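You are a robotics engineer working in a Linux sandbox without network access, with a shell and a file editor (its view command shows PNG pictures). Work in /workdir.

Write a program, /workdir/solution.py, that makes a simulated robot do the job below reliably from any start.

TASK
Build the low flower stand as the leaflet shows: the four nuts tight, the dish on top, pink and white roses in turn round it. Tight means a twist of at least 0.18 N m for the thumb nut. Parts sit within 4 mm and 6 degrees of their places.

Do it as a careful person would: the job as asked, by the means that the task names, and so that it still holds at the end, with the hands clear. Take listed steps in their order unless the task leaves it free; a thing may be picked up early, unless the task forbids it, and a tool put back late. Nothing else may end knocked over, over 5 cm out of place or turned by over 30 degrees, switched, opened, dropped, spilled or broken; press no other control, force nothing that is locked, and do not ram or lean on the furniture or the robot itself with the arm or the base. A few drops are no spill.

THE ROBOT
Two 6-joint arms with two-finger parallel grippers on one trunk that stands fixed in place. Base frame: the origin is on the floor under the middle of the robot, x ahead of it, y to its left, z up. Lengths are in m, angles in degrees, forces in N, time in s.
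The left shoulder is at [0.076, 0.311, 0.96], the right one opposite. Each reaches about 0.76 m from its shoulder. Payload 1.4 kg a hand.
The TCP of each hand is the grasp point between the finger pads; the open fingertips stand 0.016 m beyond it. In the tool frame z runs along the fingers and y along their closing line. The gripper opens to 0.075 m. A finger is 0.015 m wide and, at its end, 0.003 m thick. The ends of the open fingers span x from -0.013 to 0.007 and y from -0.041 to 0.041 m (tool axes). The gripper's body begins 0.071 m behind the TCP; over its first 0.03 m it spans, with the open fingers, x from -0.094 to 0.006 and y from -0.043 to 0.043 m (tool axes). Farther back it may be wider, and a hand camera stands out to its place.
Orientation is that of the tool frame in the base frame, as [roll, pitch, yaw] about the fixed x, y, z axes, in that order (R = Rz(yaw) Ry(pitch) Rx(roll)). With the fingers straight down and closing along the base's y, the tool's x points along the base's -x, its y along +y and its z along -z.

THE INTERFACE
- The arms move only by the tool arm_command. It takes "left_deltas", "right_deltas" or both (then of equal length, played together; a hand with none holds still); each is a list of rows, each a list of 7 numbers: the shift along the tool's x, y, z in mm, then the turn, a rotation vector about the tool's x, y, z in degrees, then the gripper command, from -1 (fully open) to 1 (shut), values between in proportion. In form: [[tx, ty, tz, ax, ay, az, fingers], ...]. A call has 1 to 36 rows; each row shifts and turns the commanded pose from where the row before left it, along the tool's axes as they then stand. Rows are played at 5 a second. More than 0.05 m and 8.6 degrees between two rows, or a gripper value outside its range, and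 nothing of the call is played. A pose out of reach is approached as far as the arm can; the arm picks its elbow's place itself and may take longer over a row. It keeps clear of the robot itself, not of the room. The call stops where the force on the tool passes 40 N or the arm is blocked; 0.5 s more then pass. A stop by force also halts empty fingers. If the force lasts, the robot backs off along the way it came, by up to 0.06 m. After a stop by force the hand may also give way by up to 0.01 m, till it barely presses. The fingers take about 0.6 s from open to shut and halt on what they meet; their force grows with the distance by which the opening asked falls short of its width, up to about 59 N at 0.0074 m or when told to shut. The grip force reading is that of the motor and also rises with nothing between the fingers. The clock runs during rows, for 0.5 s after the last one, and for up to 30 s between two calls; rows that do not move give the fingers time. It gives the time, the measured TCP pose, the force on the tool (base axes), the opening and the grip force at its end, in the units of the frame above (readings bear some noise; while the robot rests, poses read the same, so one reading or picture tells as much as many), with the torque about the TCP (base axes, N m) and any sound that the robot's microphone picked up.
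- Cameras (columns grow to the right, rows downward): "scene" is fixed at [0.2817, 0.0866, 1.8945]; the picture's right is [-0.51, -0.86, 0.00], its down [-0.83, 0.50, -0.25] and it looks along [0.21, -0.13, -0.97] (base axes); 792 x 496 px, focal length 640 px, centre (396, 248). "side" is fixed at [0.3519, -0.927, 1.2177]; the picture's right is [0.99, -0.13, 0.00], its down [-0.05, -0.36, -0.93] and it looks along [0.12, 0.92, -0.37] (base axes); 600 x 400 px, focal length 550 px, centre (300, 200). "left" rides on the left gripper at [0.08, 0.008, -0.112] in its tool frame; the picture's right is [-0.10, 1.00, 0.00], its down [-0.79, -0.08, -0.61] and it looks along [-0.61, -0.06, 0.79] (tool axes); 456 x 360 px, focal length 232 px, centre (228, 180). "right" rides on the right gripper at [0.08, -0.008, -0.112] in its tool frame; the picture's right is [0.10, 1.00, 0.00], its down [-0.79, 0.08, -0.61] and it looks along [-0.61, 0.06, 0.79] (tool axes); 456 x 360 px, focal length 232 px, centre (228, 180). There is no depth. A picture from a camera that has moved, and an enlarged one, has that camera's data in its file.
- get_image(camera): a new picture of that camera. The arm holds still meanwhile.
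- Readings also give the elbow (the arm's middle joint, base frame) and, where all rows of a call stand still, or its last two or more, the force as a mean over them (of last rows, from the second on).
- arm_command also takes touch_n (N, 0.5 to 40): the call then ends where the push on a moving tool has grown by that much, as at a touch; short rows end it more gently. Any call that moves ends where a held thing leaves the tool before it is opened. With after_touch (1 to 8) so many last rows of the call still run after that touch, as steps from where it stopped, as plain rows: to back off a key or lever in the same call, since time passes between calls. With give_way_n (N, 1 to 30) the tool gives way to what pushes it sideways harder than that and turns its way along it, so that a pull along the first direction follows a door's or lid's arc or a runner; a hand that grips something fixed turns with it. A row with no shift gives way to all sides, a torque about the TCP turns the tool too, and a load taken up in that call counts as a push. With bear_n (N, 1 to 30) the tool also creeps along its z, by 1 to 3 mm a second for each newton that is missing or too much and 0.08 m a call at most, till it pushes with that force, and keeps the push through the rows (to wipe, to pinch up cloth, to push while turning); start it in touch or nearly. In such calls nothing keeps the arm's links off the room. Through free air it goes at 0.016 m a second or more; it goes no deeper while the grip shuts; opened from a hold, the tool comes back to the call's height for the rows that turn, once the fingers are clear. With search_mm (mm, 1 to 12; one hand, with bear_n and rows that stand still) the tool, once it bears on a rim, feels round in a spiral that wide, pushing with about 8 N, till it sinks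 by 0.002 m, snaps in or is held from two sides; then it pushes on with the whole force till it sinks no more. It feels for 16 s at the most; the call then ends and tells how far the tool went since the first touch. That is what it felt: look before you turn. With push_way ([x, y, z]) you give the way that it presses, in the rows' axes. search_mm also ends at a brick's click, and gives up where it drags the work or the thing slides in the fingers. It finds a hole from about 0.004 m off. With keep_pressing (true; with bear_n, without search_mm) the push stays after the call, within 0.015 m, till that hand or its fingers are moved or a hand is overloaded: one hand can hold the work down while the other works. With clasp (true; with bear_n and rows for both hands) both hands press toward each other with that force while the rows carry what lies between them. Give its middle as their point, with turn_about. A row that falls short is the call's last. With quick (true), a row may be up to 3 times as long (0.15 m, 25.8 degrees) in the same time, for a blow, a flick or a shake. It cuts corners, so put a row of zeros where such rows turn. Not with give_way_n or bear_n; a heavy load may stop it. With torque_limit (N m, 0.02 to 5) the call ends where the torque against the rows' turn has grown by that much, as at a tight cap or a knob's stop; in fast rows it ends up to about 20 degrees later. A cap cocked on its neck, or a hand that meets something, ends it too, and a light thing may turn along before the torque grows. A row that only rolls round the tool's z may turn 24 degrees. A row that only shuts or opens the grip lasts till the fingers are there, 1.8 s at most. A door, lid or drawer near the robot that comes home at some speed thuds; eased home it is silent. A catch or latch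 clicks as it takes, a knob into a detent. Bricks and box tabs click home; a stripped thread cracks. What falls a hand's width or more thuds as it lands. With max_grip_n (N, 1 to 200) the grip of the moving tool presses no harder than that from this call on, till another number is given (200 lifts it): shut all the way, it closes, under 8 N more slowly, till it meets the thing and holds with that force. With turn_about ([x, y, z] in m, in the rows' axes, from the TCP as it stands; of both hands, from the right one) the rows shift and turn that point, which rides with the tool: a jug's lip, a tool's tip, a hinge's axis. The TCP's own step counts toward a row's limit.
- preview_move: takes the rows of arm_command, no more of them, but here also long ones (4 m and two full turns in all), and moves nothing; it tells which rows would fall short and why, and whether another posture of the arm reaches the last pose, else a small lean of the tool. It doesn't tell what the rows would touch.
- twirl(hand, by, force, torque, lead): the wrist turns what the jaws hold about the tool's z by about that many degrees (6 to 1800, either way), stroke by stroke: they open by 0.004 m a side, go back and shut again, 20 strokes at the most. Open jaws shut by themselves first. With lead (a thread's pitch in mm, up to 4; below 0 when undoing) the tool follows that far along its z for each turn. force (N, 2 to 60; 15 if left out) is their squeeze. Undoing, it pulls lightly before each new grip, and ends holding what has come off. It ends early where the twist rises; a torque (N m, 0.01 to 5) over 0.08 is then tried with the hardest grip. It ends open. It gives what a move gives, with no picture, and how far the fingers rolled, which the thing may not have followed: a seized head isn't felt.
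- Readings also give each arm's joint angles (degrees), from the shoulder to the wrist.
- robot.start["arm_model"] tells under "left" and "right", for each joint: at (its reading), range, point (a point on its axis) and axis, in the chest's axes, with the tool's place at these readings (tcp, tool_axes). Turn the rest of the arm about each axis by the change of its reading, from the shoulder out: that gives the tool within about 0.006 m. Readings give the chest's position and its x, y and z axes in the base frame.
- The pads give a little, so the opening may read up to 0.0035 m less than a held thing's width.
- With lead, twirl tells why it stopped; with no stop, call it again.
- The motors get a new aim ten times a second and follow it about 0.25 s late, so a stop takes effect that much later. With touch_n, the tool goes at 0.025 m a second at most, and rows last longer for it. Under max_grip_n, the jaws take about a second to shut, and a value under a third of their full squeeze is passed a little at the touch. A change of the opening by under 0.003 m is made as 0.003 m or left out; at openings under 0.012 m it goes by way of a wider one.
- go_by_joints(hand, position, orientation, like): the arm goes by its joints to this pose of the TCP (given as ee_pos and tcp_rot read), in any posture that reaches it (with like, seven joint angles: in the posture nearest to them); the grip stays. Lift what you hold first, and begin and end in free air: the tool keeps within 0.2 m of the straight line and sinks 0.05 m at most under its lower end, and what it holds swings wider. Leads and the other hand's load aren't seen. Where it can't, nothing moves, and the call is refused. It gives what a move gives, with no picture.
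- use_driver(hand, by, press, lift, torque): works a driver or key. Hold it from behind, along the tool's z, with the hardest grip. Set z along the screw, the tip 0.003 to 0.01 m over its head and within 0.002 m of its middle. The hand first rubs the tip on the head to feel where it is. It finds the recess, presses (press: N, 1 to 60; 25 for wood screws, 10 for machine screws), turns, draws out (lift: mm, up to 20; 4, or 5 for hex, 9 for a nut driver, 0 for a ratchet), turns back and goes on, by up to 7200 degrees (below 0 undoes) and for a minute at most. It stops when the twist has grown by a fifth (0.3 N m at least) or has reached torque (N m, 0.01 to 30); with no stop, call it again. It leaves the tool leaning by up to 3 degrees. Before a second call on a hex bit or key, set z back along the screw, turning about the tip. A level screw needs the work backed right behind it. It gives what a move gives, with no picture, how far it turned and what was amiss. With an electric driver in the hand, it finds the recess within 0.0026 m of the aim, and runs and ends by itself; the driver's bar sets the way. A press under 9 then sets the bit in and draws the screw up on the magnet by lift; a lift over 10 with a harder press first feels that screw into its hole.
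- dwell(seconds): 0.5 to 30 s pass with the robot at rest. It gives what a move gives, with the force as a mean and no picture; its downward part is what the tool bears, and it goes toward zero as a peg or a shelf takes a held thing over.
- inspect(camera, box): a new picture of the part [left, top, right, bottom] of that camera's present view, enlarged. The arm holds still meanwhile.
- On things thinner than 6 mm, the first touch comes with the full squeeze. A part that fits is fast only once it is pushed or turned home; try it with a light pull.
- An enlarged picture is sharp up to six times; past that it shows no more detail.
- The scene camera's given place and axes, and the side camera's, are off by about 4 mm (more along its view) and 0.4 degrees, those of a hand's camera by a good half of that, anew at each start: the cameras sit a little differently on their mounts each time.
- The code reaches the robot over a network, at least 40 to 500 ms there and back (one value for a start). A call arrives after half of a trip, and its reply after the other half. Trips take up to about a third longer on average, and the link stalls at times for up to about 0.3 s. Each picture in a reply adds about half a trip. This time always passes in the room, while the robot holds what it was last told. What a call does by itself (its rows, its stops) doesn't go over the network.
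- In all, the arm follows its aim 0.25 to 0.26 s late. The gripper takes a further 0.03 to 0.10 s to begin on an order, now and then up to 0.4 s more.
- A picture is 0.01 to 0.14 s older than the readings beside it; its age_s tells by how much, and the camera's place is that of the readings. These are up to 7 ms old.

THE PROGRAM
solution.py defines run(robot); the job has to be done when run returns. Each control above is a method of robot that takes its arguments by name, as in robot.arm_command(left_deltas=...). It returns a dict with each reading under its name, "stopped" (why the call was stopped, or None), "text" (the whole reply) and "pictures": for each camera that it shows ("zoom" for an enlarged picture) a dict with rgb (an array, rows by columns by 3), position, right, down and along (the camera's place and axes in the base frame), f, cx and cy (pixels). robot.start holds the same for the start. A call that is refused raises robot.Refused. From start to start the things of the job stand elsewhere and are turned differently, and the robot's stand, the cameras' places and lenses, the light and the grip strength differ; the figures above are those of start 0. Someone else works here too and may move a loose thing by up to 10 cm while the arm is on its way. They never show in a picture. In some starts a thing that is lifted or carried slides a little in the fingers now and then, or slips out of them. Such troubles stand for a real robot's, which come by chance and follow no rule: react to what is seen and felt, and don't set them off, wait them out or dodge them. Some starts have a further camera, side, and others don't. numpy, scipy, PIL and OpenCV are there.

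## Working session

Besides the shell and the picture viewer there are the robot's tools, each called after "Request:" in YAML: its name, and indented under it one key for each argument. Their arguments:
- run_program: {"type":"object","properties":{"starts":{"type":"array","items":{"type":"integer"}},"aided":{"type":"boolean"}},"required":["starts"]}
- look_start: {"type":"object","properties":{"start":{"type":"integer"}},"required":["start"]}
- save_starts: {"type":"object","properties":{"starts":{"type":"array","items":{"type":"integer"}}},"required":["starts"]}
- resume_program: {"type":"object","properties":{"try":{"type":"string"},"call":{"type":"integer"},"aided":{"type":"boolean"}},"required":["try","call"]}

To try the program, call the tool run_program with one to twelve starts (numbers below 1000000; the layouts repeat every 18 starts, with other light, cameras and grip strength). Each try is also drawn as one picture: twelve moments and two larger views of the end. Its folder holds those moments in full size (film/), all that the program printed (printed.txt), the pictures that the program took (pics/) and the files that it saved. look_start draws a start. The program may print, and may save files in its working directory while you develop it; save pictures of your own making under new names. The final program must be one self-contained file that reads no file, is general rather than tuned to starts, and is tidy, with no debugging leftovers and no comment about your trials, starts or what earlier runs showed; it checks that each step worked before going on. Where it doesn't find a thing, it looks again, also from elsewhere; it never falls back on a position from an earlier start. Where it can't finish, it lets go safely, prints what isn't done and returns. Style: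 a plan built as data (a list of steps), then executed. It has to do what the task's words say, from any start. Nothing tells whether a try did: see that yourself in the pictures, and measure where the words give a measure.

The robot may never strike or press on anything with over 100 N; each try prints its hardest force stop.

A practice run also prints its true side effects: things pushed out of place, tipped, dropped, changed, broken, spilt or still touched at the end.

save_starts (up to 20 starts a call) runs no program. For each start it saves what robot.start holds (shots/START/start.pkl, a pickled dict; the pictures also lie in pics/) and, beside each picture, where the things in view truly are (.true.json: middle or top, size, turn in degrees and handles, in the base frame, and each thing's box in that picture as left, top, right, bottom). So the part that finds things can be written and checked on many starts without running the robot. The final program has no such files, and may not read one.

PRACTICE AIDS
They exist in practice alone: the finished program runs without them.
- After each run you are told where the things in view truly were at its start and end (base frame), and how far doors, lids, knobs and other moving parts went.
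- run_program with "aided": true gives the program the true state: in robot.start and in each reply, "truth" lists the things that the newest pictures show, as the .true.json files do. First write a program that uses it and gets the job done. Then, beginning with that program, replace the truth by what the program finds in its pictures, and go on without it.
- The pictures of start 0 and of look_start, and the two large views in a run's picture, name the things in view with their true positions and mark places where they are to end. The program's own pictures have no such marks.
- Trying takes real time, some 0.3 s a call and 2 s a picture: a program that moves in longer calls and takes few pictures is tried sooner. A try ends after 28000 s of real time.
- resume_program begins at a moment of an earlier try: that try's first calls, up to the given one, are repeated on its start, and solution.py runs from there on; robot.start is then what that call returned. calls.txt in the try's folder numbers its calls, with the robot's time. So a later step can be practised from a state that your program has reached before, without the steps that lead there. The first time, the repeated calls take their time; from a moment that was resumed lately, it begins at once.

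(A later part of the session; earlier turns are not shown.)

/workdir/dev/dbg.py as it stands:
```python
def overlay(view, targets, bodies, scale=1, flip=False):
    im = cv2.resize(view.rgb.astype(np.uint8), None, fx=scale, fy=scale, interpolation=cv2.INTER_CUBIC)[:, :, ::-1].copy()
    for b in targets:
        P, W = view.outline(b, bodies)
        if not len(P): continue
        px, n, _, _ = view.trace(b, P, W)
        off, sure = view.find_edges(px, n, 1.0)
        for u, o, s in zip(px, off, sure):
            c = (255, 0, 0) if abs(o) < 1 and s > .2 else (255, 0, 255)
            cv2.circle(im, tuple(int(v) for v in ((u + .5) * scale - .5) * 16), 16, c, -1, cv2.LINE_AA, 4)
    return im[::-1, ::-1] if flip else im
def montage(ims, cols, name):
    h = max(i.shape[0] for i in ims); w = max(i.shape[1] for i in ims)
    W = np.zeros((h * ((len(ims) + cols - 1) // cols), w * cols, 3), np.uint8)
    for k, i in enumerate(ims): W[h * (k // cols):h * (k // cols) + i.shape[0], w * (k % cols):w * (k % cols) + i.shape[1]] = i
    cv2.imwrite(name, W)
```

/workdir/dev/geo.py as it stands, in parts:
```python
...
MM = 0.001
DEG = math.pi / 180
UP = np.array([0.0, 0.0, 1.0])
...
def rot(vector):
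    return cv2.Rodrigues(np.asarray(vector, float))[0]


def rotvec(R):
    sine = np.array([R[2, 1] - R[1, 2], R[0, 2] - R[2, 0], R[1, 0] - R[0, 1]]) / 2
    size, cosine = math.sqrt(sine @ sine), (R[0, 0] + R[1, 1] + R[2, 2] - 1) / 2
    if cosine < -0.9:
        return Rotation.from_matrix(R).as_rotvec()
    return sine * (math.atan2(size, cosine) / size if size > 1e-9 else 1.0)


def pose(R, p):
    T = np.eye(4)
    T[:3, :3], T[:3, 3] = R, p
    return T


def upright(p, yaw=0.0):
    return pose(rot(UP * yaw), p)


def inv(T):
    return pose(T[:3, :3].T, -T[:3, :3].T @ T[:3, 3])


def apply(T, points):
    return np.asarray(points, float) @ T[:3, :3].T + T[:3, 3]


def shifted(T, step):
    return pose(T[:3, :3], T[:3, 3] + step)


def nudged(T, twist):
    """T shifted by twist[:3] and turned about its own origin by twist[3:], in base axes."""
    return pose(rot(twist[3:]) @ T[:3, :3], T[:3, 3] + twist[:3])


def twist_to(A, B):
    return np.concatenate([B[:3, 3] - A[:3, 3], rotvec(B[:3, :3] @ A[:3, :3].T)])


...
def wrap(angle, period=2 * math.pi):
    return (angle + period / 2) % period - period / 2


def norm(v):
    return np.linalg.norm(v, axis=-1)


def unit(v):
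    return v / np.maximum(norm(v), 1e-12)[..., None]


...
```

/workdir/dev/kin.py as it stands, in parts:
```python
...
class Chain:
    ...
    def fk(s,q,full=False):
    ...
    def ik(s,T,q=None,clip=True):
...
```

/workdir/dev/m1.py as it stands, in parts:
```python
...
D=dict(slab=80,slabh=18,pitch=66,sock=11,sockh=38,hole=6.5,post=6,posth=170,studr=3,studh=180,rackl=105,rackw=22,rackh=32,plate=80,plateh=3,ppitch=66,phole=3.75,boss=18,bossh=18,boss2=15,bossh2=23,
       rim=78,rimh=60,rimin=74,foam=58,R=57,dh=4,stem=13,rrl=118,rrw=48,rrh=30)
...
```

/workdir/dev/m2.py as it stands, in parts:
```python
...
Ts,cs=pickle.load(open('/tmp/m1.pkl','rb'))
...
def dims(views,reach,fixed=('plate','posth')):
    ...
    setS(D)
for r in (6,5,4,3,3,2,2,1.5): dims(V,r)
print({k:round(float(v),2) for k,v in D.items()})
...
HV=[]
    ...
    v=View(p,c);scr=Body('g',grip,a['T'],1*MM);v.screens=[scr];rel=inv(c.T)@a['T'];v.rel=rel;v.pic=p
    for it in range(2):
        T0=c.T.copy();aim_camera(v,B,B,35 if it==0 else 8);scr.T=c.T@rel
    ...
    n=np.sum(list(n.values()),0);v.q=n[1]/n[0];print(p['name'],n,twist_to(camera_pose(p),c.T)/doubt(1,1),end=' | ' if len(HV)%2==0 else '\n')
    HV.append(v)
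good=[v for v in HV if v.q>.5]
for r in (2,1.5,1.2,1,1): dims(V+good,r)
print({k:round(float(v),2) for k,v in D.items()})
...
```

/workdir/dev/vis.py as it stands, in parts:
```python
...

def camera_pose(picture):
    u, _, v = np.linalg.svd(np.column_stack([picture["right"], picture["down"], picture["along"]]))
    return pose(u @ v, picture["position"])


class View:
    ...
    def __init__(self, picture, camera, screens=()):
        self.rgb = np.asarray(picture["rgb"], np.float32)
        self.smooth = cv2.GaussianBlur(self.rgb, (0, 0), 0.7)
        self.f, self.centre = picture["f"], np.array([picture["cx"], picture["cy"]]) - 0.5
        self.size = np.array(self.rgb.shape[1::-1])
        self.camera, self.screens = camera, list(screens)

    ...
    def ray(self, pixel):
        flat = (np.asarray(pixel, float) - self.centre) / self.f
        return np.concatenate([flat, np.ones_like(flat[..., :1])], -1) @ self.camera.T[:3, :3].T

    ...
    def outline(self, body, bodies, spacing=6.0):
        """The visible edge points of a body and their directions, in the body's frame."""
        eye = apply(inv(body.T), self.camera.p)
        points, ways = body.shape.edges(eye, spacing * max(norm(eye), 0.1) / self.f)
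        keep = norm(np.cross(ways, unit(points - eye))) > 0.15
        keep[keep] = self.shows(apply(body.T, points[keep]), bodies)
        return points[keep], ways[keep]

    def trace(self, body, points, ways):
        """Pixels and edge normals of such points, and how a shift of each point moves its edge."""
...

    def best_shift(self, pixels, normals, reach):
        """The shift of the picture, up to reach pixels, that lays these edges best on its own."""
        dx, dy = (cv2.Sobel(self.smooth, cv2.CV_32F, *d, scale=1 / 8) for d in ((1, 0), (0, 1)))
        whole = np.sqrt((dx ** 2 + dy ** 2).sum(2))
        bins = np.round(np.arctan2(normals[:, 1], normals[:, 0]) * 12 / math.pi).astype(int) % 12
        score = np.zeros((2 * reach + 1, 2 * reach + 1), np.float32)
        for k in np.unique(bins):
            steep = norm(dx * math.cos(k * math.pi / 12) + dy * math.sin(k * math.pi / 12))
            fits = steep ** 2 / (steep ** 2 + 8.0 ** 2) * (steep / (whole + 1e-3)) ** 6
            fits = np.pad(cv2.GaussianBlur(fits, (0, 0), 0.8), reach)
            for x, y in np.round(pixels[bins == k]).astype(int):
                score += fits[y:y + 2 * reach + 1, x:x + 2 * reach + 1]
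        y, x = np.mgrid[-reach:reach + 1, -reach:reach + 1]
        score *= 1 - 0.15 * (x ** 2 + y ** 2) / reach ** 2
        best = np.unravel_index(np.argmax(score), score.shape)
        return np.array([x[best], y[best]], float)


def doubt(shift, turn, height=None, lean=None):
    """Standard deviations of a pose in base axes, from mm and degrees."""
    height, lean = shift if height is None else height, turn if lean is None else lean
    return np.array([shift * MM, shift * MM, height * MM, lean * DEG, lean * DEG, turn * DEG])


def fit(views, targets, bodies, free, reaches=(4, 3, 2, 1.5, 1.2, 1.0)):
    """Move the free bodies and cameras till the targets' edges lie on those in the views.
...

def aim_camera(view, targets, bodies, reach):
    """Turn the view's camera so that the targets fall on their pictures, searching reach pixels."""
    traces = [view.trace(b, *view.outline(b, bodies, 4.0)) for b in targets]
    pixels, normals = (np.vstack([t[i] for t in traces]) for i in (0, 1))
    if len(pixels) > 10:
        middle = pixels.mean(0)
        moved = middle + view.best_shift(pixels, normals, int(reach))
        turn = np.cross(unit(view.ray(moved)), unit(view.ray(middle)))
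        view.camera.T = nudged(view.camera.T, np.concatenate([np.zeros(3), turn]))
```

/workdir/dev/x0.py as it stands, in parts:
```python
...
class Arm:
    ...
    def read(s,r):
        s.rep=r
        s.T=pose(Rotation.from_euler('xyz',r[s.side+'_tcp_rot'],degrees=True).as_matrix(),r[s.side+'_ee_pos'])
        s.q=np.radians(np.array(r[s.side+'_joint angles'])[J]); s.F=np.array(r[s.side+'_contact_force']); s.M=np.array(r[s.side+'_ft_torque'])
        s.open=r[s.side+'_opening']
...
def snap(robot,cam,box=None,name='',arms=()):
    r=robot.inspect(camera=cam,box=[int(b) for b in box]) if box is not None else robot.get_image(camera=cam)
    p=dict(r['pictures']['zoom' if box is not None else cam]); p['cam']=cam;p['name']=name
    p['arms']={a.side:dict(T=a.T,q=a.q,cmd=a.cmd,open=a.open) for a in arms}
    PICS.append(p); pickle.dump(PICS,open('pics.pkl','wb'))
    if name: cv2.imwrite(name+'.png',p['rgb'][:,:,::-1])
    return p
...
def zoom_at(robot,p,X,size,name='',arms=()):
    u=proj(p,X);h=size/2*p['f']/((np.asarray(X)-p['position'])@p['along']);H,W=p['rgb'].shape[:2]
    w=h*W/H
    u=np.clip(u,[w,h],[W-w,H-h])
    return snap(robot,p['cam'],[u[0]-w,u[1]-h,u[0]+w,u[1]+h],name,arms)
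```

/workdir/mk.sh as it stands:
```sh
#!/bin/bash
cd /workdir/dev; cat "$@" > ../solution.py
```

View /tmp/m1.png

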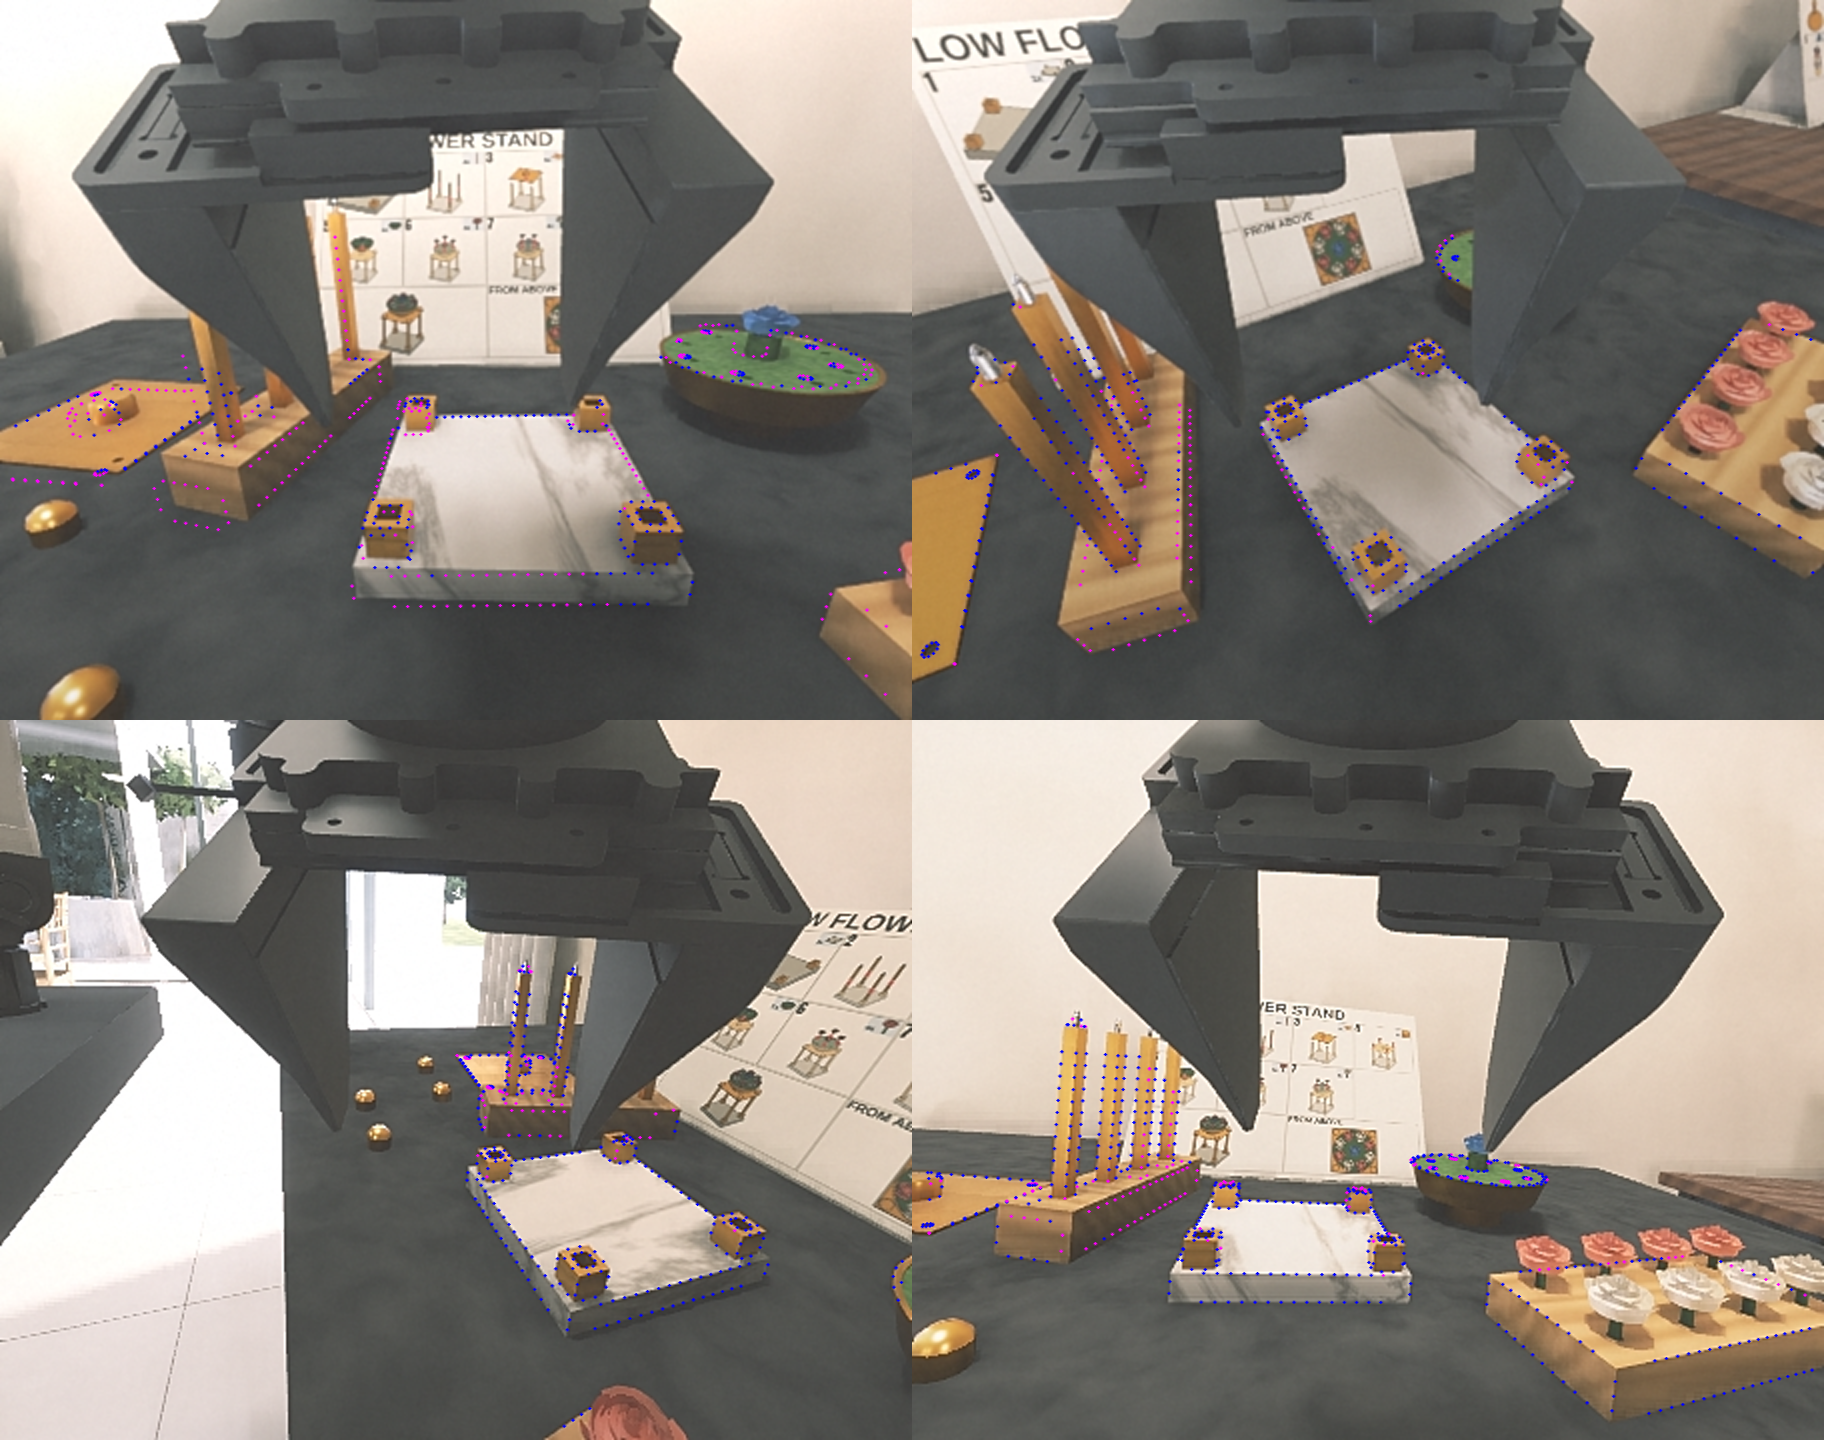

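```bash
cd /workdir/dev; python3 - <<'E'
s=open('vis.py').read()
a=s.index('    def best_shift');b=s.index('def doubt')
s=s[:a]+'''    def edge_maps(self):
        """For twelve directions, how much each pixel looks like an edge with that normal."""
        if self.maps is None:
            dx, dy = (cv2.Sobel(self.smooth, cv2.CV_32F, *d, scale=1 / 8) for d in ((1, 0), (0, 1)))
            xx, xy, yy = (dx * dx).sum(2), (dx * dy).sum(2), (dy * dy).sum(2)
            self.maps = []
            for k in range(12):
                c, s = math.cos(k * math.pi / 12), math.sin(k * math.pi / 12)
                power = np.maximum(c * c * xx + 2 * c * s * xy + s * s * yy, 0)
                fits = power / (power + 8.0 ** 2) * (power / (xx + yy + 1e-3)) ** 3
                fits = cv2.GaussianBlur(fits, (0, 0), 0.8) - 0.7 * cv2.GaussianBlur(fits, (0, 0), 4.0)
                self.maps.append(np.pad(fits, PAD))
        return self.maps

    def best_shift(self, pixels, normals, reach):
        """The shift of up to reach pixels that lays these edges best on the picture's, and its score."""
        reach = int(min(reach, PAD - 20))
        maps = self.edge_maps()
        bins = np.round(np.arctan2(normals[:, 1], normals[:, 0]) * 12 / math.pi).astype(int) % 12
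        score = np.zeros((2 * reach + 1, 2 * reach + 1), np.float32)
        corners = np.clip(np.round(pixels), -19, self.size + 18).astype(int) + PAD - reach
        for k, (x, y) in zip(bins, corners):
            score += maps[k][y:y + 2 * reach + 1, x:x + 2 * reach + 1]
        y, x = np.mgrid[-reach:reach + 1, -reach:reach + 1]
        score *= 1 - 0.15 * (x ** 2 + y ** 2) / reach ** 2
        best = np.unravel_index(np.argmax(score), score.shape)
        return np.array([x[best], y[best]], float), float(score[best])


'''+s[b:]
s=s.replace("self.camera, self.screens = camera, list(screens)","self.camera, self.screens, self.maps = camera, list(screens), None")
s=s.replace("def camera_pose","PAD = 120\n\n\ndef camera_pose")
a=s.index('def aim_camera')
s=s[:a]+'''def aim_camera(view, targets, bodies, reach, rolls=(0,), steps=(0,), tries=1):
    """Find the view's camera from the targets: search reach pixels, at these rolls (degrees) and steps (mm)."""
    camera, first = view.camera, view.camera.T
    outlines = [(b, *view.outline(b, bodies, 5.0)) for b in targets]
    guesses = []
    for roll, step in itertools.product(rolls, steps):
        camera.T = first @ upright(UP * step * MM, roll * DEG)
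        traces = [view.trace(*outline) for outline in outlines]
        pixels, normals = (np.vstack([t[i] for t in traces]) for i in (0, 1))
        if len(pixels) > 10:
            shift, score = view.best_shift(pixels, normals, reach)
            turn = np.cross(unit(view.ray(pixels.mean(0) + shift)), unit(view.ray(pixels.mean(0))))
            guesses.append((score, nudged(camera.T, np.concatenate([np.zeros(3), turn]))))
    results = [((0, 0), first)]
    for _, camera.T in sorted(guesses, key=lambda g: -g[0])[:tries]:
        counts = fit([view], targets, bodies, {camera: doubt(8, 2)}, (3, 2.5, 2, 1.5, 1.2, 1))
        results.append((tally(counts), camera.T))
    count, camera.T = max(results, key=lambda r: r[0][1])
    return count


def tally(counts, view=None, body=None):
    """Edge points in sight and edge points found, of one view or body or of all."""
    rows = [n for (v, b), n in counts.items() if view in (None, v) and body in (None, b)]
    return sum(n[0] for n in rows), sum(n[1] for n in rows)


'''
open('vis.py','w').write(s)
s=open('m2.py').read()
a=s.index('    for it in range(2)');b=s.index('    HV.append')
s=s[:a]+'''    n=aim_camera(v,B,B,35,(-4,-2,0,2,4),(-10,0,10),3);scr.T=c.T@rel
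    n=tally(fit([v],B,B,{c:doubt(8,2)}));v.q=n[1]/n[0];print(round(v.q,2),end=' ')
'''+s[b:]
s=s.replace("v.q>.5","v.q>.65").replace("for r in (2,1.5,1.2,1,1): dims(V+good,r)","for r in (2,2,1.5,1.2,1,1): dims(V+good,r,('plate','posth','plateh'))").replace("for r in (6,5,4,3,3,2,2,1.5): dims(V,r)","for r in (6,5,4,3,3,2,2,1.5): dims(V,r,('plate','posth','plateh'))")
open('m2.py','w').write(s)
E
export OMP_NUM_THREADS=1 OPENBLAS_NUM_THREADS=1; time python3 m2.py | tail -13
cat > m3.py <<'E'
import pickle
exec(open('/workdir/dev/geo.py').read());exec(open('/workdir/dev/kin.py').read())
from scipy.optimize import least_squares
np.set_printoptions(precision=2,suppress=True,linewidth=200)
data=pickle.load(open('/tmp/m2.pkl','rb'));s=pickle.load(open('/workdir/shots/0/start.pkl','rb'))
for side in('left','right'):
    ch=Chain(s,side);rows=[]
    for sd,a,Tr,Tt in data:
        if sd!=side: continue
        M=inv(a['T'])@Tr;rows.append([a,Tr,Tt,M])
    M=rows[0][3].copy();M[:3,3]=np.mean([r[3][:3,3] for r in rows],0);M[:3,:3]=Rotation.from_matrix([r[3][:3,:3] for r in rows]).mean().as_matrix()
    print(side,len(rows),'mount sd',np.std([twist_to(M,r[3])/doubt(1,1) for r in rows],0))
    X=[]
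    for a,Tr,Tt,_ in rows:
        q,_=ch.ik(Tr@inv(M),a['q']);qc,_=ch.ik(a['cmd'],q)
        T,Jm,P,A=ch.fk(q,True);tip=T[:3,3]
        coms=[(1,1.4,(P[1]+P[2])/2),(2,1.0,(P[2]+P[3])/2),(3,.45,(P[3]+P[4])/2),(4,.4,P[5]),(5,.6,apply(T,[-.044,0,-.09]))]
        tau=np.array([sum(A[j]@np.cross(c-P[j],[0,0,-9.81*m]) for k,m,c in coms if k>=j) for j in range(6)])
        qt,_=ch.ik(Tt@inv(M),q)
        X.append((q,tau,qc-q,Tt,qt-q))
    def res(x,use):
        out=[]
        for q,tau,lag,Tt,_ in X:
            qq=q+(x[:6]+x[6:12]*tau*use[0]+x[12:18]*np.tanh(lag/DEG/.15)*use[1])*DEG
            C=ch.fk(qq)@M@nudged(np.eye(4),x[18:24]*doubt(1,1))
            C=shifted(C,x[24:27]*MM)
            out.append(twist_to(C,Tt)/doubt(1,1)*[1,1,1,5,5,5])
        return np.r_[np.concatenate(out),x[:6]/6,x[6:12]/2,x[12:18],x[18:21]/4,x[21:24]/.5,x[24:27]/2]
    for use in((0,0),(1,0),(1,1)):
        r=least_squares(res,np.zeros(27),args=(use,),loss='soft_l1');e=r.fun[:6*len(X)].reshape(-1,6)/[1,1,1,5,5,5]
        print(use,'rms',e.std(0),'off',r.x[:6],'sag',r.x[6:12],'play',r.x[12:18],'mount',r.x[18:24],r.x[24:])
E
python3 m3.py
```

```text
{'slab': 82.56, 'slabh': 19.88, 'pitch': 65.98, 'sock': 11.05, 'sockh': 39.87, 'hole': 6.15, 'post': 6.03, 'posth': 170.0, 'studr': 2.85, 'studh': 180.0, 'rackl': 112.14, 'rackw': 26.1, 'rackh': 31.43, 'plate': 80.0, 'plateh': 3.0, 'ppitch': 66.0, 'phole': 3.77, 'boss': 17.96, 'bossh': 17.02, 'boss2': 14.97, 'bossh2': 22.78, 'rim': 78.97, 'rimh': 58.9, 'rimin': 75.37, 'foam': 57.89, 'R': 57.96, 'dh': 4.04, 'stem': 11.89, 'rrl': 115.01, 'rrw': 52.55, 'rrh': 27.93}
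0.8 0.76 0.71 0.81 0.81 0.79 0.79 0.84 0.83 0.83 0.78 0.87 0.77 0.79 0.74 0.65 0.82 0.8 0.72 0.8 0.82 0.85 0.83 0.83 0.8 0.77 0.83 0.85 0.84 0.84 0.84 0.82 0.79 0.79 0.83 0.8 0.85 0.83 0.79 0.76 0.78 0.81 0.84 0.79 0.87 0.83 0.82 0.8 0.83 0.87 0.81 0.78 {'slab': 82.59, 'slabh': 19.87, 'pitch': 65.95, 'sock': 11.06, 'sockh': 39.82, 'hole': 6.07, 'post': 5.99, 'posth': 170.0, 'studr': 2.93, 'studh': 180.0, 'rackl': 112.07, 'rackw': 25.81, 'rackh': 31.63, 'plate': 80.0, 'plateh': 3.0, 'ppitch': 65.95, 'phole': 3.76, 'boss': 17.89, 'bossh': 18.35, 'boss2': 14.95, 'bossh2': 22.82, 'rim': 78.91, 'rimh': 58.69, 'rimin': 75.35, 'foam': 57.76, 'R': 57.95, 'dh': 4.02, 'stem': 11.91, 'rrl': 115.0, 'rrw': 52.56, 'rrh': 27.81}
base [540.    -0.17 740.04] 0.06450303574600598
rack [627.26 168.12 740.01] -14.677960102207127
plate [651.09 358.99 739.99] -96.94969752986118
dish [ 657.36 -214.97  740.  ] -104.68417620895758
rrack [ 414.   -258.79  740.  ] -78.59893209627033
post [705.92 147.09 748.  ] -106.21674151332164
post [653.47 160.71 747.99] -105.14559659164516
post [601.22 174.35 747.99] -104.04263475024077
post [548.93 187.94 747.99] -104.11375570539833
scene [ 3.33 -0.19 -1.6   0.29 -0.06 -0.31]
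side [ 0.54 -0.01  2.71 -0.08  0.14  0.12]
real	1m14.094s
user	1m11.680s
sys	0m1.530s
Traceback (most recent call last):
  File "/workdir/dev/m3.py", line 12, in <module>
    print(side,len(rows),'mount sd',np.std([twist_to(M,r[3])/doubt(1,1) for r in rows],0))
                                                             ^^^^^
NameError: name 'doubt' is not defined
```

```bash
cd /workdir/dev; export OMP_NUM_THREADS=1; sed -i "s#exec(open('/workdir/dev/kin.py').read())#exec(open('/workdir/dev/vis.py').read());exec(open('/workdir/dev/kin.py').read())#" m3.py; python3 m3.py
```

```text
left 25 mount sd [0.27 0.2  0.15 0.03 0.03 0.02]
(0, 0) rms [0.65 0.86 0.99 0.14 0.08 0.11] off [-0.04 -0.19  0.5  -2.61  0.3   1.  ] sag [-0.  0.  0. -0. -0. -0.] play [ 0. -0.  0. -0.  0.  0.] mount [-2.31 -1.58  1.1  -0.02  0.15  0.2 ] [-10.57   0.04   2.22]
(1, 0) rms [0.57 0.89 0.94 0.14 0.07 0.11] off [ 0.01 -0.87  0.78 -2.7   0.29  1.05] sag [-0.    0.05 -0.05  0.44 -0.12 -0.01] play [-0.  0.  0. -0. -0. -0.] mount [-2.32 -2.29  1.07 -0.01  0.17  0.22] [-9.53 -0.21  1.63]
(1, 1) rms [0.45 0.8  0.77 0.12 0.08 0.1 ] off [-0.07 -0.89  0.49 -2.58  0.32  1.03] sag [ 0.    0.07 -0.02  0.41  0.02 -0.01] play [-0.13 -0.06  0.02 -0.   -0.08 -0.02] mount [-2.14 -2.25  0.49 -0.11  0.12  0.17] [-9.69 -0.59  1.56]
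right 26 mount sd [0.2  0.35 0.19 0.04 0.03 0.03]
(0, 0) rms [0.48 0.8  1.12 0.13 0.07 0.19] off [-0.29  0.1   0.32 -1.36 -1.   -2.25] sag [-0.  0.  0.  0.  0.  0.] play [-0.  0.  0. -0.  0.  0.] mount [ 0.37  1.14 -3.28  0.06  0.06  0.02] [-4.85 -1.01  0.62]
(1, 0) rms [0.48 0.83 1.02 0.13 0.06 0.19] off [-0.28 -0.32  1.89 -1.43 -1.   -2.24] sag [ 0.    0.03 -0.3   0.33 -0.08  0.  ] play [-0. -0. -0.  0.  0. -0.] mount [ 0.45  0.75 -3.5   0.08  0.06  0.01] [-4.22 -0.75 -0.03]
(1, 1) rms [0.41 0.81 0.95 0.13 0.06 0.17] off [-0.33 -0.44  2.27 -1.41 -0.97 -2.26] sag [ 0.    0.04 -0.37  0.35 -0.02  0.  ] play [-0.12 -0.01 -0.03 -0.04 -0.07 -0.05] mount [ 0.48  0.05 -4.07  0.03  0.1   0.04] [-3.63 -0.22  0.24]
```

```bash
cd /workdir
cd dev; cat > chain.py <<'E'
# ---------------------------------------------------------------- kinematics

JOINTS = [0, 1, 3, 4, 5, 6]
AXES = np.eye(3)[[2, 1, 1, 1, 2, 0]]
STRAIGHT = np.array([0, 0, 90, 0, 90, 0]) * DEG


def hand(azimuth, tilt, p):
    """A tool pose whose fingers close level and lean by tilt from straight down toward azimuth."""
    return pose(rot(UP * azimuth) @ rot([0, -tilt, 0]) @ np.diag([-1.0, 1.0, -1.0]), p)


def turned(axis, angle):
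    c, s = math.cos(angle), math.sin(angle)
    if axis[2]:
        return np.array([[c, -s, 0], [s, c, 0], [0, 0, 1]])
    if axis[1]:
        return np.array([[c, 0, s], [0, 1, 0], [-s, 0, c]])
    return np.array([[1, 0, 0], [0, c, -s], [0, s, c]])


class Chain:
    """An arm's links. Angles count from the posture with the forearm and the fingers straight ahead."""

    def __init__(self, model, chest):
        points, axes = np.array(model["point"])[JOINTS] + chest, unit(np.array(model["axis"])[JOINTS])
        T = np.eye(4)
        for i, change in enumerate(STRAIGHT - np.array(model["at"])[JOINTS] * DEG):
            R = rot(axes[i] * change)
            joint = pose(R, points[i] - R @ points[i])
            points[i], axes[i] = apply(T, points[i]), T[:3, :3] @ axes[i]
            T = T @ joint
        tcp = apply(T, np.array(model["tcp"]) + chest)
        self.signs = np.round((axes * AXES).sum(1))
        self.limits = np.sort((np.array(model["range"])[JOINTS] * DEG - STRAIGHT[:, None]) * self.signs[:, None])
        points[0, 2], points[:, 1], points[4, 2] = points[1, 2], points[0, 1], points[5, 2]
        points[5] = points[4]
        self.origin = points[0]
        self.links = np.diff(np.vstack([points, tcp]), axis=0)
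        self.ahead = hand(0, math.pi / 2, np.zeros(3))[:3, :3]

    def frames(self, q):
        """The joints' places followed by the TCP, the joints' axes, and the tool's axes."""
        R, points, axes = np.eye(3), [self.origin], []
        for axis, angle, link in zip(AXES, q, self.links):
            R = R @ turned(axis, angle)
            axes.append(R @ axis)
            points.append(points[-1] + R @ link)
        return np.array(points), np.array(axes), R @ self.ahead

    def tool(self, q):
        points, _, R = self.frames(q)
        return pose(R, points[-1])

    def jacobian(self, q, point=None):
        points, axes, _ = self.frames(q)
        return np.vstack([np.cross(axes, (points[-1] if point is None else point) - points[:-1]).T, axes.T])

    def angles(self, T):
        """The elbow-up joint angles for a tool pose; the elbow is straight if it lies too far."""
        R = T[:3, :3] @ self.ahead.T
        wrist = T[:3, 3] - R @ self.links[5] - self.origin
        swing = math.atan2(wrist[1], wrist[0])
        R = turned(AXES[0], -swing) @ R
        pitch, yaw = math.atan2(-R[2, 0], R[0, 0]), math.asin(max(-1, min(1, R[1, 0])))
        reach = (complex(math.hypot(wrist[0], wrist[1]) - self.links[0, 0], -wrist[2])
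                 - complex(self.links[3, 0], -self.links[3, 2]) * complex(math.cos(pitch), math.sin(pitch)))
        upper, fore = (complex(link[0], -link[2]) for link in self.links[1:3])
        cosine = (abs(reach) ** 2 - abs(upper) ** 2 - abs(fore) ** 2) / (2 * abs(upper * fore))
        elbow = math.acos(max(-1, min(1, cosine))) - np.angle(fore / upper)
        shoulder = np.angle(reach / (upper + fore * complex(math.cos(elbow), math.sin(elbow))))
        return np.array([swing, shoulder, elbow, wrap(pitch - shoulder - elbow), yaw, math.atan2(-R[1, 2], R[1, 1])])

    def leeway(self, q):
        """The least angle between a joint and its end, or between the elbow and its stretched state."""
        stretched = -math.atan2(self.links[2, 0], self.links[2, 2])
        return min((q - self.limits[:, 0]).min(), (self.limits[:, 1] - q).min(), (q[2] - stretched - 14 * DEG) / 2)


E
cat > x1.py <<'E'
import pickle
for_print=np.set_printoptions(suppress=True,linewidth=200,precision=2)
class Arm:
    def __init__(s,robot,side):
        s.r=robot;s.side=side;s.ch=Chain(robot.start['arm_model'][side],np.array(robot.start['chest position']));s.read(robot.start);s.cmd=s.q.copy();s.grip=-1
    def read(s,r):
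        s.rep=r
        s.T=pose(Rotation.from_euler('xyz',r[s.side+'_tcp_rot'],degrees=True).as_matrix(),r[s.side+'_ee_pos'])
        s.q=s.ch.angles(s.T); s.qr=(np.array(r[s.side+'_joint angles'])[JOINTS]*DEG-STRAIGHT)*s.ch.signs
        s.W=np.r_[r.get(s.side+'_mean force',r[s.side+'_contact_force']),r[s.side+'_ft_torque']]
        s.open=r[s.side+'_opening']
    def play(s,qs,**kw):
        rows=[];C=s.ch.tool(s.cmd)
        for q in qs:
            T=s.ch.tool(q);D=inv(C)@T; rows.append([float(v) for v in [*(D[:3,3]*1000),*np.degrees(rotvec(D[:3,:3])),s.grip]]);C=T
        for i in range(0,len(rows),36):
            r=s.r.arm_command(**{s.side+'_deltas':rows[i:i+36]},**kw); s.read(r)
            extra={k:v for k,v in r.items() if not k.startswith(('left_','right_','chest','clock','text','pictures','stopped')) and 'allow a turn' not in k}
            if r['stopped'] or extra: print('  !!',r['stopped'],extra)
            if r['stopped']: s.cmd=s.q.copy(); return r
        s.cmd=np.array(qs[-1]); return r
    def joint(s,T):
        q0=s.cmd;q1=s.ch.angles(T)
        if s.ch.leeway(q1)<0: print('unreachable',q1/DEG); return
        n=2
        while True:
            qs=[q0+(q1-q0)*k/n for k in range(n+1)];Ts=[s.ch.tool(q) for q in qs]
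            if all(norm(twist_to(a,b)[:3])<0.035 and norm(twist_to(a,b)[3:])<0.12 for a,b in zip(Ts,Ts[1:])): break
            n+=1
        return s.play(qs[1:])
    def err(s):
        return 'dp %s dq %s tau %s W %s t %.1f'%((s.T[:3,3]-s.ch.tool(s.cmd)[:3,3])*1000,(s.q-s.cmd)/DEG,s.ch.jacobian(s.q).T@s.W,s.W,s.rep['clock'])
E
sed -n '/^PICS=/,$p' x0.py >> x1.py
cat > e4.py <<'E'
def run(robot):
    R=Arm(robot,'right');L=Arm(robot,'left')
    for A,sg in((L,1),(R,-1)):
        A.joint(hand(0,75*DEG,(0.45,sg*0.42,1.05)));print((A.q-A.qr)/DEG)
        for g in(-1,-.2,.5):
            A.grip=g;A.play([A.cmd]*4);snap(robot,A.side,None,f'f{A.side}{g}',[A]);snap(robot,A.side,[140,120,316,259],f'z{A.side}{g}',[A])
    A=R;A.grip=1
    A.joint(hand(20*DEG,55*DEG,(0.56,-0.04,0.95)));q0=A.cmd.copy();print((A.q-A.qr)/DEG)
    print('steps');log=[]
    for d in [.15]*14+[-.15]*22:
        A.play([A.cmd+d*DEG]);log.append(np.r_[(A.cmd-q0)[0],A.q-q0]/DEG)
    print(np.array(log))
    print('dither');rng=np.random.default_rng(0)
    band=np.array([.45,1.1,1.1,1.0,.55,.7])*DEG
    for kind in range(3):
      for k in range(5):
        q=q0+rng.uniform(-1,1,6)*DEG;A.play([q])
        amps=[np.linspace(1.6,.3,12),np.repeat(np.linspace(1.6,.3,10),2),np.linspace(2.2,.3,24)][kind]
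        sg=[(-1)**(i//2 if kind==1 else i) for i in range(len(amps))]
        A.play([q+band*a*s for a,s in zip(amps,sg)]+[q]);print(kind,A.err()[:75])
    print('press');A.joint(hand(20*DEG,40*DEG,(0.53,-0.01,0.80)))
    T=A.ch.tool(A.cmd)
    for k in range(1,14):
        q=A.ch.angles(shifted(T,-UP*k*.008));A.play([q,q,q,q]);print(A.T[:3,3]*1000,A.err())
    A.joint(T)
    print('push side');A.joint(hand(20*DEG,40*DEG,(0.42,0,0.80)));A.joint(hand(0*DEG,40*DEG,(0.42,0.0,0.762)));T=A.ch.tool(A.cmd)
    for k in range(1,9):
        q=A.ch.angles(shifted(T,[k*.008,0,0]));A.play([q,q,q,q]);print(A.T[:3,3]*1000,A.err())
    A.joint(T);A.joint(hand(0*DEG,40*DEG,(0.42,0.0,0.86)))
    print('camera');A.joint(hand(30*DEG,80*DEG,(0.66,0.05,0.92)) if 0 else hand(0*DEG,75*DEG,(0.66,0.0,0.90)));T=A.ch.tool(A.cmd)
    side=dict(robot.start['pictures']['side'],cam='side')
    for k in range(1,15):
        q=A.ch.angles(shifted(T,-UP*k*.008));A.play([q,q,q]);print(apply(A.T,[.08,0,-.112])*1000,A.err())
    zoom_at(robot,side,(0.56,0,0.8),0.15,'camtouch',[A])
    A.joint(T)
E
../mk.sh geo.py chain.py x1.py e4.py
```

```text
(no output)
```

Request:
run_program:
  starts: [0]

```text
start 0: the program crashed; ended at 61 s after 59 calls; force stops 0; side effects: none; picture: runs/007_start0/film.png
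truly, at the start (base frame, m): gilt post middle [0.706, 0.147, 0.84], turned -105.0 degrees; gilt post middle [0.654, 0.161, 0.84], turned -105.0 degrees; gilt post middle [0.601, 0.175, 0.84], turned -105.0 degrees; gilt post middle [0.549, 0.188, 0.84], turned -105.0 degrees; gilt top plate middle [0.651, 0.359, 0.751], turned -97.0 degrees; flower dish middle [0.657, -0.215, 0.792], turned -105.0 degrees; pink silk rose middle [0.425, -0.165, 0.776], turned -79.0 degrees; white silk rose middle [0.367, -0.176, 0.776], turned -79.0 degrees; pink silk rose middle [0.437, -0.223, 0.776], turned -79.0 degrees; white silk rose middle [0.378, -0.235, 0.776], turned -79.0 degrees; pink silk rose middle [0.449, -0.282, 0.776], turned -79.0 degrees; white silk rose middle [0.39, -0.294, 0.776], turned -79.0 degrees; pink silk rose middle [0.461, -0.341, 0.776], turned -79.0 degrees; white silk rose middle [0.402, -0.353, 0.776], turned -79.0 degrees; thumb nut middle [0.398, 0.273, 0.751], turned -77.0 degrees; thumb nut middle [0.508, 0.386, 0.751], turned -116.0 degrees
truly, at the end (base frame, m): gilt post middle [0.706, 0.147, 0.84], turned -105.0 degrees; gilt post middle [0.654, 0.161, 0.84], turned -105.0 degrees; gilt post middle [0.601, 0.175, 0.84], turned -105.0 degrees; gilt post middle [0.549, 0.188, 0.84], turned -105.0 degrees; gilt top plate middle [0.651, 0.359, 0.751], turned -97.0 degrees; flower dish middle [0.657, -0.215, 0.792], turned -105.0 degrees; pink silk rose middle [0.425, -0.165, 0.776], turned -79.0 degrees; white silk rose middle [0.367, -0.176, 0.776], turned -79.0 degrees; pink silk rose middle [0.437, -0.223, 0.776], turned -79.0 degrees; white silk rose middle [0.378, -0.235, 0.776], turned -79.0 degrees; pink silk rose middle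 [0.449, -0.282, 0.776], turned -79.0 degrees; white silk rose middle [0.39, -0.294, 0.776], turned -79.0 degrees; pink silk rose middle [0.461, -0.341, 0.776], turned -79.0 degrees; white silk rose middle [0.402, -0.353, 0.776], turned -79.0 degrees; thumb nut middle [0.398, 0.273, 0.751], turned -77.0 degrees; thumb nut middle [0.508, 0.386, 0.751], turned -116.0 degrees
2]
[ 0.02 -0.   -0.07  0.1   0.04 -0.04]
[ 0.04 -0.02 -0.11  0.12 -0.01 -0.05]
steps
[[ 0.15  0.04 -0.35  0.3  -0.27  0.15 -0.31]
 [ 0.3   0.04 -0.36  0.33 -0.21  0.4  -0.18]
 [ 0.45  0.34 -0.19  0.25  0.02  0.26 -0.02]
 [ 0.6   0.55  0.03  0.36 -0.02  0.29  0.08]
 [ 0.75  0.56  0.1   0.29  0.27  0.51  0.41]
 [ 0.9   0.74  0.31  0.38  0.46  0.62  0.59]
 [ 1.05  0.91  0.4   0.87  0.57  0.79  0.61]
 [ 1.2   1.09  0.4   1.09  0.56  0.75  0.68]
 [ 1.35  1.18  0.81  1.04  1.18  0.96  1.12]
 [ 1.5   1.38  0.99  0.96  1.26  1.16  1.09]
 [ 1.65  1.47  0.96  1.59  1.11  1.55  1.21]
 [ 1.8   1.8   1.1   1.62  1.27  1.35  1.52]
 [ 1.95  1.83  1.17  1.65  1.32  1.64  1.82]
 [ 2.1   1.96  1.15  1.96  1.49  1.95  1.85]
 [ 1.95  1.96  1.17  2.06  1.4   1.85  1.85]
 [ 1.8   1.93  1.29  1.95  1.8   1.81  1.83]
 [ 1.65  1.73  1.3   1.86  1.77  1.87  1.75]
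 [ 1.5   1.71  1.31  1.83  1.82  1.61  1.8 ]
 [ 1.35  1.64  1.29  1.76  1.62  1.45  1.78]
 [ 1.2   1.42  1.32  1.58  1.49  1.5   1.34]
 [ 1.05  1.36  1.27  1.56  1.26  1.35  1.39]
 [ 0.9   1.14  1.29  1.44  1.27  1.36  1.36]
 [ 0.75  1.02  1.31  1.06  1.36  1.1   1.18]
 [ 0.6   0.95  1.27  0.9   1.2   0.7   1.09]
 [ 0.45  0.66  1.22  0.78  0.76  0.74  0.77]
 [ 0.3   0.55  1.26  0.68  0.76  0.32  0.69]
 [ 0.15  0.42  1.04  0.7   0.66  0.27  0.51]
 [ 0.    0.2   0.93  0.34  0.54  0.15  0.18]
 [-0.15  0.17  0.85  0.32  0.46 -0.12  0.19]
 [-0.3  -0.08  0.69  0.21  0.13 -0.18 -0.03]
 [-0.45 -0.21  0.55  0.02  0.27 -0.37 -0.07]
 [-0.6  -0.32  0.31 -0.26  0.   -0.64 -0.17]
 [-0.75 -0.52  0.07 -0.21 -0.12 -0.55 -0.5 ]
 [-0.9  -0.65  0.08 -0.64 -0.18 -0.76 -0.52]
 [-1.05 -0.7  -0.02 -0.72 -0.19 -0.94 -0.63]
 [-1.2  -0.94 -0.29 -0.97 -0.47 -1.09 -0.8 ]]
dither
Traceback (most recent call last):
  File "solution.py", line 230, in run
    A.play([q+band*a*s for a,s in zip(amps,sg)]+[q]);print(kind,A.err()[:75])
    ~~~~~~^^^^^^^^^^^^^^^^^^^^^^^^^^^^^^^^^^^^^^^^^^
  File "solution.py", line 179, in play
    r=s.r.arm_command(**{s.side+'_deltas':rows[i:i+36]},**kw); s.read(r)
Refused: row 2 steps farther than a row can; nothing moved
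```

```bash
cd /workdir/dev; python3 - <<'E'
s=open('e4.py').read()
s=s.replace("band=np.array([.45,1.1,1.1,1.0,.55,.7])*DEG","band=np.array([.35,.9,-.8,.8,-.4,.5])*DEG").replace("np.linspace(2.2,.3,24)","np.linspace(2.0,.3,24)")
s=s.replace("log.append(np.r_[(A.cmd-q0)[0],A.q-q0]/DEG)","log.append(np.r_[(A.cmd-q0)[0]/DEG,(A.qr-q0)/DEG,(A.q-A.qr)/DEG,(A.T[:3,3]-A.ch.tool(A.qr)[:3,3])*1000,(np.array(A.rep['right_elbow'])-A.ch.frames(A.qr)[0][2])*1000])").replace("[.15]*14+[-.15]*22","[.15]*10+[-.15]*12")
open('e4.py','w').write(s)
E
../mk.sh geo.py chain.py x1.py e4.py
```

```text
(no output)
```

Request:
run_program:
  starts: [0]

```text
start 0: the program ran to its end; ended at 197 s after 117 calls; force stops 0; side effects: none; picture: runs/008_start0/film.png
truly, at the start (base frame, m): gilt post middle [0.706, 0.147, 0.84], turned -105.0 degrees; gilt post middle [0.654, 0.161, 0.84], turned -105.0 degrees; gilt post middle [0.601, 0.175, 0.84], turned -105.0 degrees; gilt post middle [0.549, 0.188, 0.84], turned -105.0 degrees; gilt top plate middle [0.651, 0.359, 0.751], turned -97.0 degrees; flower dish middle [0.657, -0.215, 0.792], turned -105.0 degrees; pink silk rose middle [0.425, -0.165, 0.776], turned -79.0 degrees; white silk rose middle [0.367, -0.176, 0.776], turned -79.0 degrees; pink silk rose middle [0.437, -0.223, 0.776], turned -79.0 degrees; white silk rose middle [0.378, -0.235, 0.776], turned -79.0 degrees; pink silk rose middle [0.449, -0.282, 0.776], turned -79.0 degrees; white silk rose middle [0.39, -0.294, 0.776], turned -79.0 degrees; pink silk rose middle [0.461, -0.341, 0.776], turned -79.0 degrees; white silk rose middle [0.402, -0.353, 0.776], turned -79.0 degrees; thumb nut middle [0.398, 0.273, 0.751], turned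 -77.0 degrees; thumb nut middle [0.508, 0.386, 0.751], turned -116.0 degrees
truly, at the end (base frame, m): gilt post middle [0.706, 0.147, 0.84], turned -105.0 degrees; gilt post middle [0.654, 0.161, 0.84], turned -105.0 degrees; gilt post middle [0.601, 0.175, 0.84], turned -105.0 degrees; gilt post middle [0.549, 0.188, 0.84], turned -105.0 degrees; gilt top plate middle [0.651, 0.359, 0.751], turned -97.0 degrees; flower dish middle [0.657, -0.215, 0.792], turned -105.0 degrees; pink silk rose middle [0.425, -0.165, 0.776], turned -79.0 degrees; white silk rose middle [0.367, -0.176, 0.776], turned -79.0 degrees; pink silk rose middle [0.437, -0.223, 0.776], turned -79.0 degrees; white silk rose middle [0.378, -0.235, 0.776], turned -79.0 degrees; pink silk rose middle [0.449, -0.282, 0.776], turned -79.0 degrees; white silk rose middle [0.39, -0.294, 0.776], turned -79.0 degrees; pink silk rose middle [0.461, -0.341, 0.776], turned -79.0 degrees; white silk rose middle [0.402, -0.353, 0.776], turned -79.0 degrees; thumb nut middle [0.398, 0.273, 0.751], turned -77.0 degrees; thumb nut middle [0.508, 0.386, 0.751], turned -116.0 degrees
  0.02] t 178.4
  !! None {'stops so far': 1}
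[529.29   0.35 833.07] dp [-1.   1.1  3.1] dq [-0.04 -0.6  -0.57  2.24  0.61  0.59] tau [ 0.04 -0.67 -0.51 -0.25 -0.    0.05] W [ 0.31  0.25  0.97  0.03  0.   -0.02] t 179.7
  !! None {'stops so far': 1}
[529.27   0.98 825.14] dp [-1.1  1.9  3.4] dq [ 0.02 -0.62 -0.51  2.08  0.64  0.56] tau [ 0.11 -0.41 -0.33 -0.12  0.05 -0.04] W [ 0.39  0.33  0.68 -0.05  0.05  0.03] t 181.1
  !! None {'stops so far': 1}
[529.37   1.58 818.24] dp [-1.   2.5  4.5] dq [ 0.07 -0.69 -0.67  2.31  0.59  0.58] tau [ 0.08 -0.5  -0.34 -0.14  0.01  0.04] W [ 0.04  0.18  0.81  0.03  0.06 -0.02] t 182.4
  !! None {'stops so far': 1}
[528.89   1.05 808.17] dp [-1.4  1.8  2.2] dq [ 0.05 -0.57 -0.42  2.08  0.53  0.62] tau [ 0.13 -0.31 -0.19 -0.08  0.06  0.  ] W [-0.08  0.09  0.52  0.01  0.03  0.05] t 183.8
  !! None {'stops so far': 1}
[528.97   1.34 801.54] dp [-1.4  2.   3.8] dq [ 0.06 -0.78 -0.32  2.07  0.5   0.65] tau [ 0.05 -0.24 -0.15 -0.07 -0.02 -0.01] W [-0.06  0.08  0.37 -0.02 -0.01 -0.02] t 185.1
  !! None {'stops so far': 1}
[527.71   0.76 792.1 ] dp [-2.5  1.6  1.9] dq [ 0.09 -0.81  0.04  1.99  0.49  0.62] tau [ 0.29 -0.53 -0.3  -0.14  0.06 -0.01] W [-0.36  0.23  0.86 -0.01  0.    0.04] t 186.5
  !! None {'stops so far': 1}
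[526.77  -0.37 782.08] dp [-3.2  0.7 -0.8] dq [ 0.05 -0.72  0.25  2.03  0.56  0.59] tau [-0.09 -0.46 -0.12 -0.05 -0.1  -0.04] W [-0.79 -0.55  0.96 -0.02  0.02  0.  ] t 187.8
  !! None {'stops so far': 1}
[526.85  -0.26 778.45] dp [-3.2  0.8  3.8] dq [ 0.07 -1.35  0.46  2.34  0.52  0.54] tau [ 0.07 -1.48 -0.16  0.24 -0.16 -0.14] W [-3.01 -1.44  3.97 -0.08  0.7   0.02] t 189.2
  !! None {'stops so far': 1}
[526.94  -0.73 778.11] dp [-3.2  1.1 11.7] dq [ 0.09 -2.45  0.8   2.95  0.64  0.13] tau [ 0.34 -2.2  -0.23  0.4  -0.14 -0.17] W [-4.53 -1.8   6.02 -0.09  1.17  0.05] t 190.6
  !! None {'stops so far': 1}
[527.05   0.08 777.6 ] dp [-3.3  3.1 19.7] dq [ 0.31 -3.34  0.78  3.61  0.48 -0.65] tau [ 0.36 -3.66 -0.45  0.51 -0.3  -0.32] W [-7.4  -3.38  9.67 -0.16  1.67  0.13] t 191.9
  !! None {'stops so far': 1}
[526.65   0.4  777.47] dp [-3.9  5.  28. ] dq [ 0.59 -4.36  0.93  4.29  0.24 -1.73] tau [ 0.59 -5.06 -0.88  0.53 -0.29 -0.55] W [-9.05 -4.14 12.91 -0.31  2.12  0.3 ] t 193.3
  !! None {'stops so far': 1}
[526.78   0.27 776.93] dp [-3.8  6.2 35.4] dq [ 0.68 -5.36  1.08  5.12  0.36 -2.38] tau [ 1.08 -6.21 -1.01  0.74 -0.33 -0.64] W [-11.7   -4.71  16.05  -0.39   2.71   0.31] t 194.7
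  !! None {'stops so far': 1}
```

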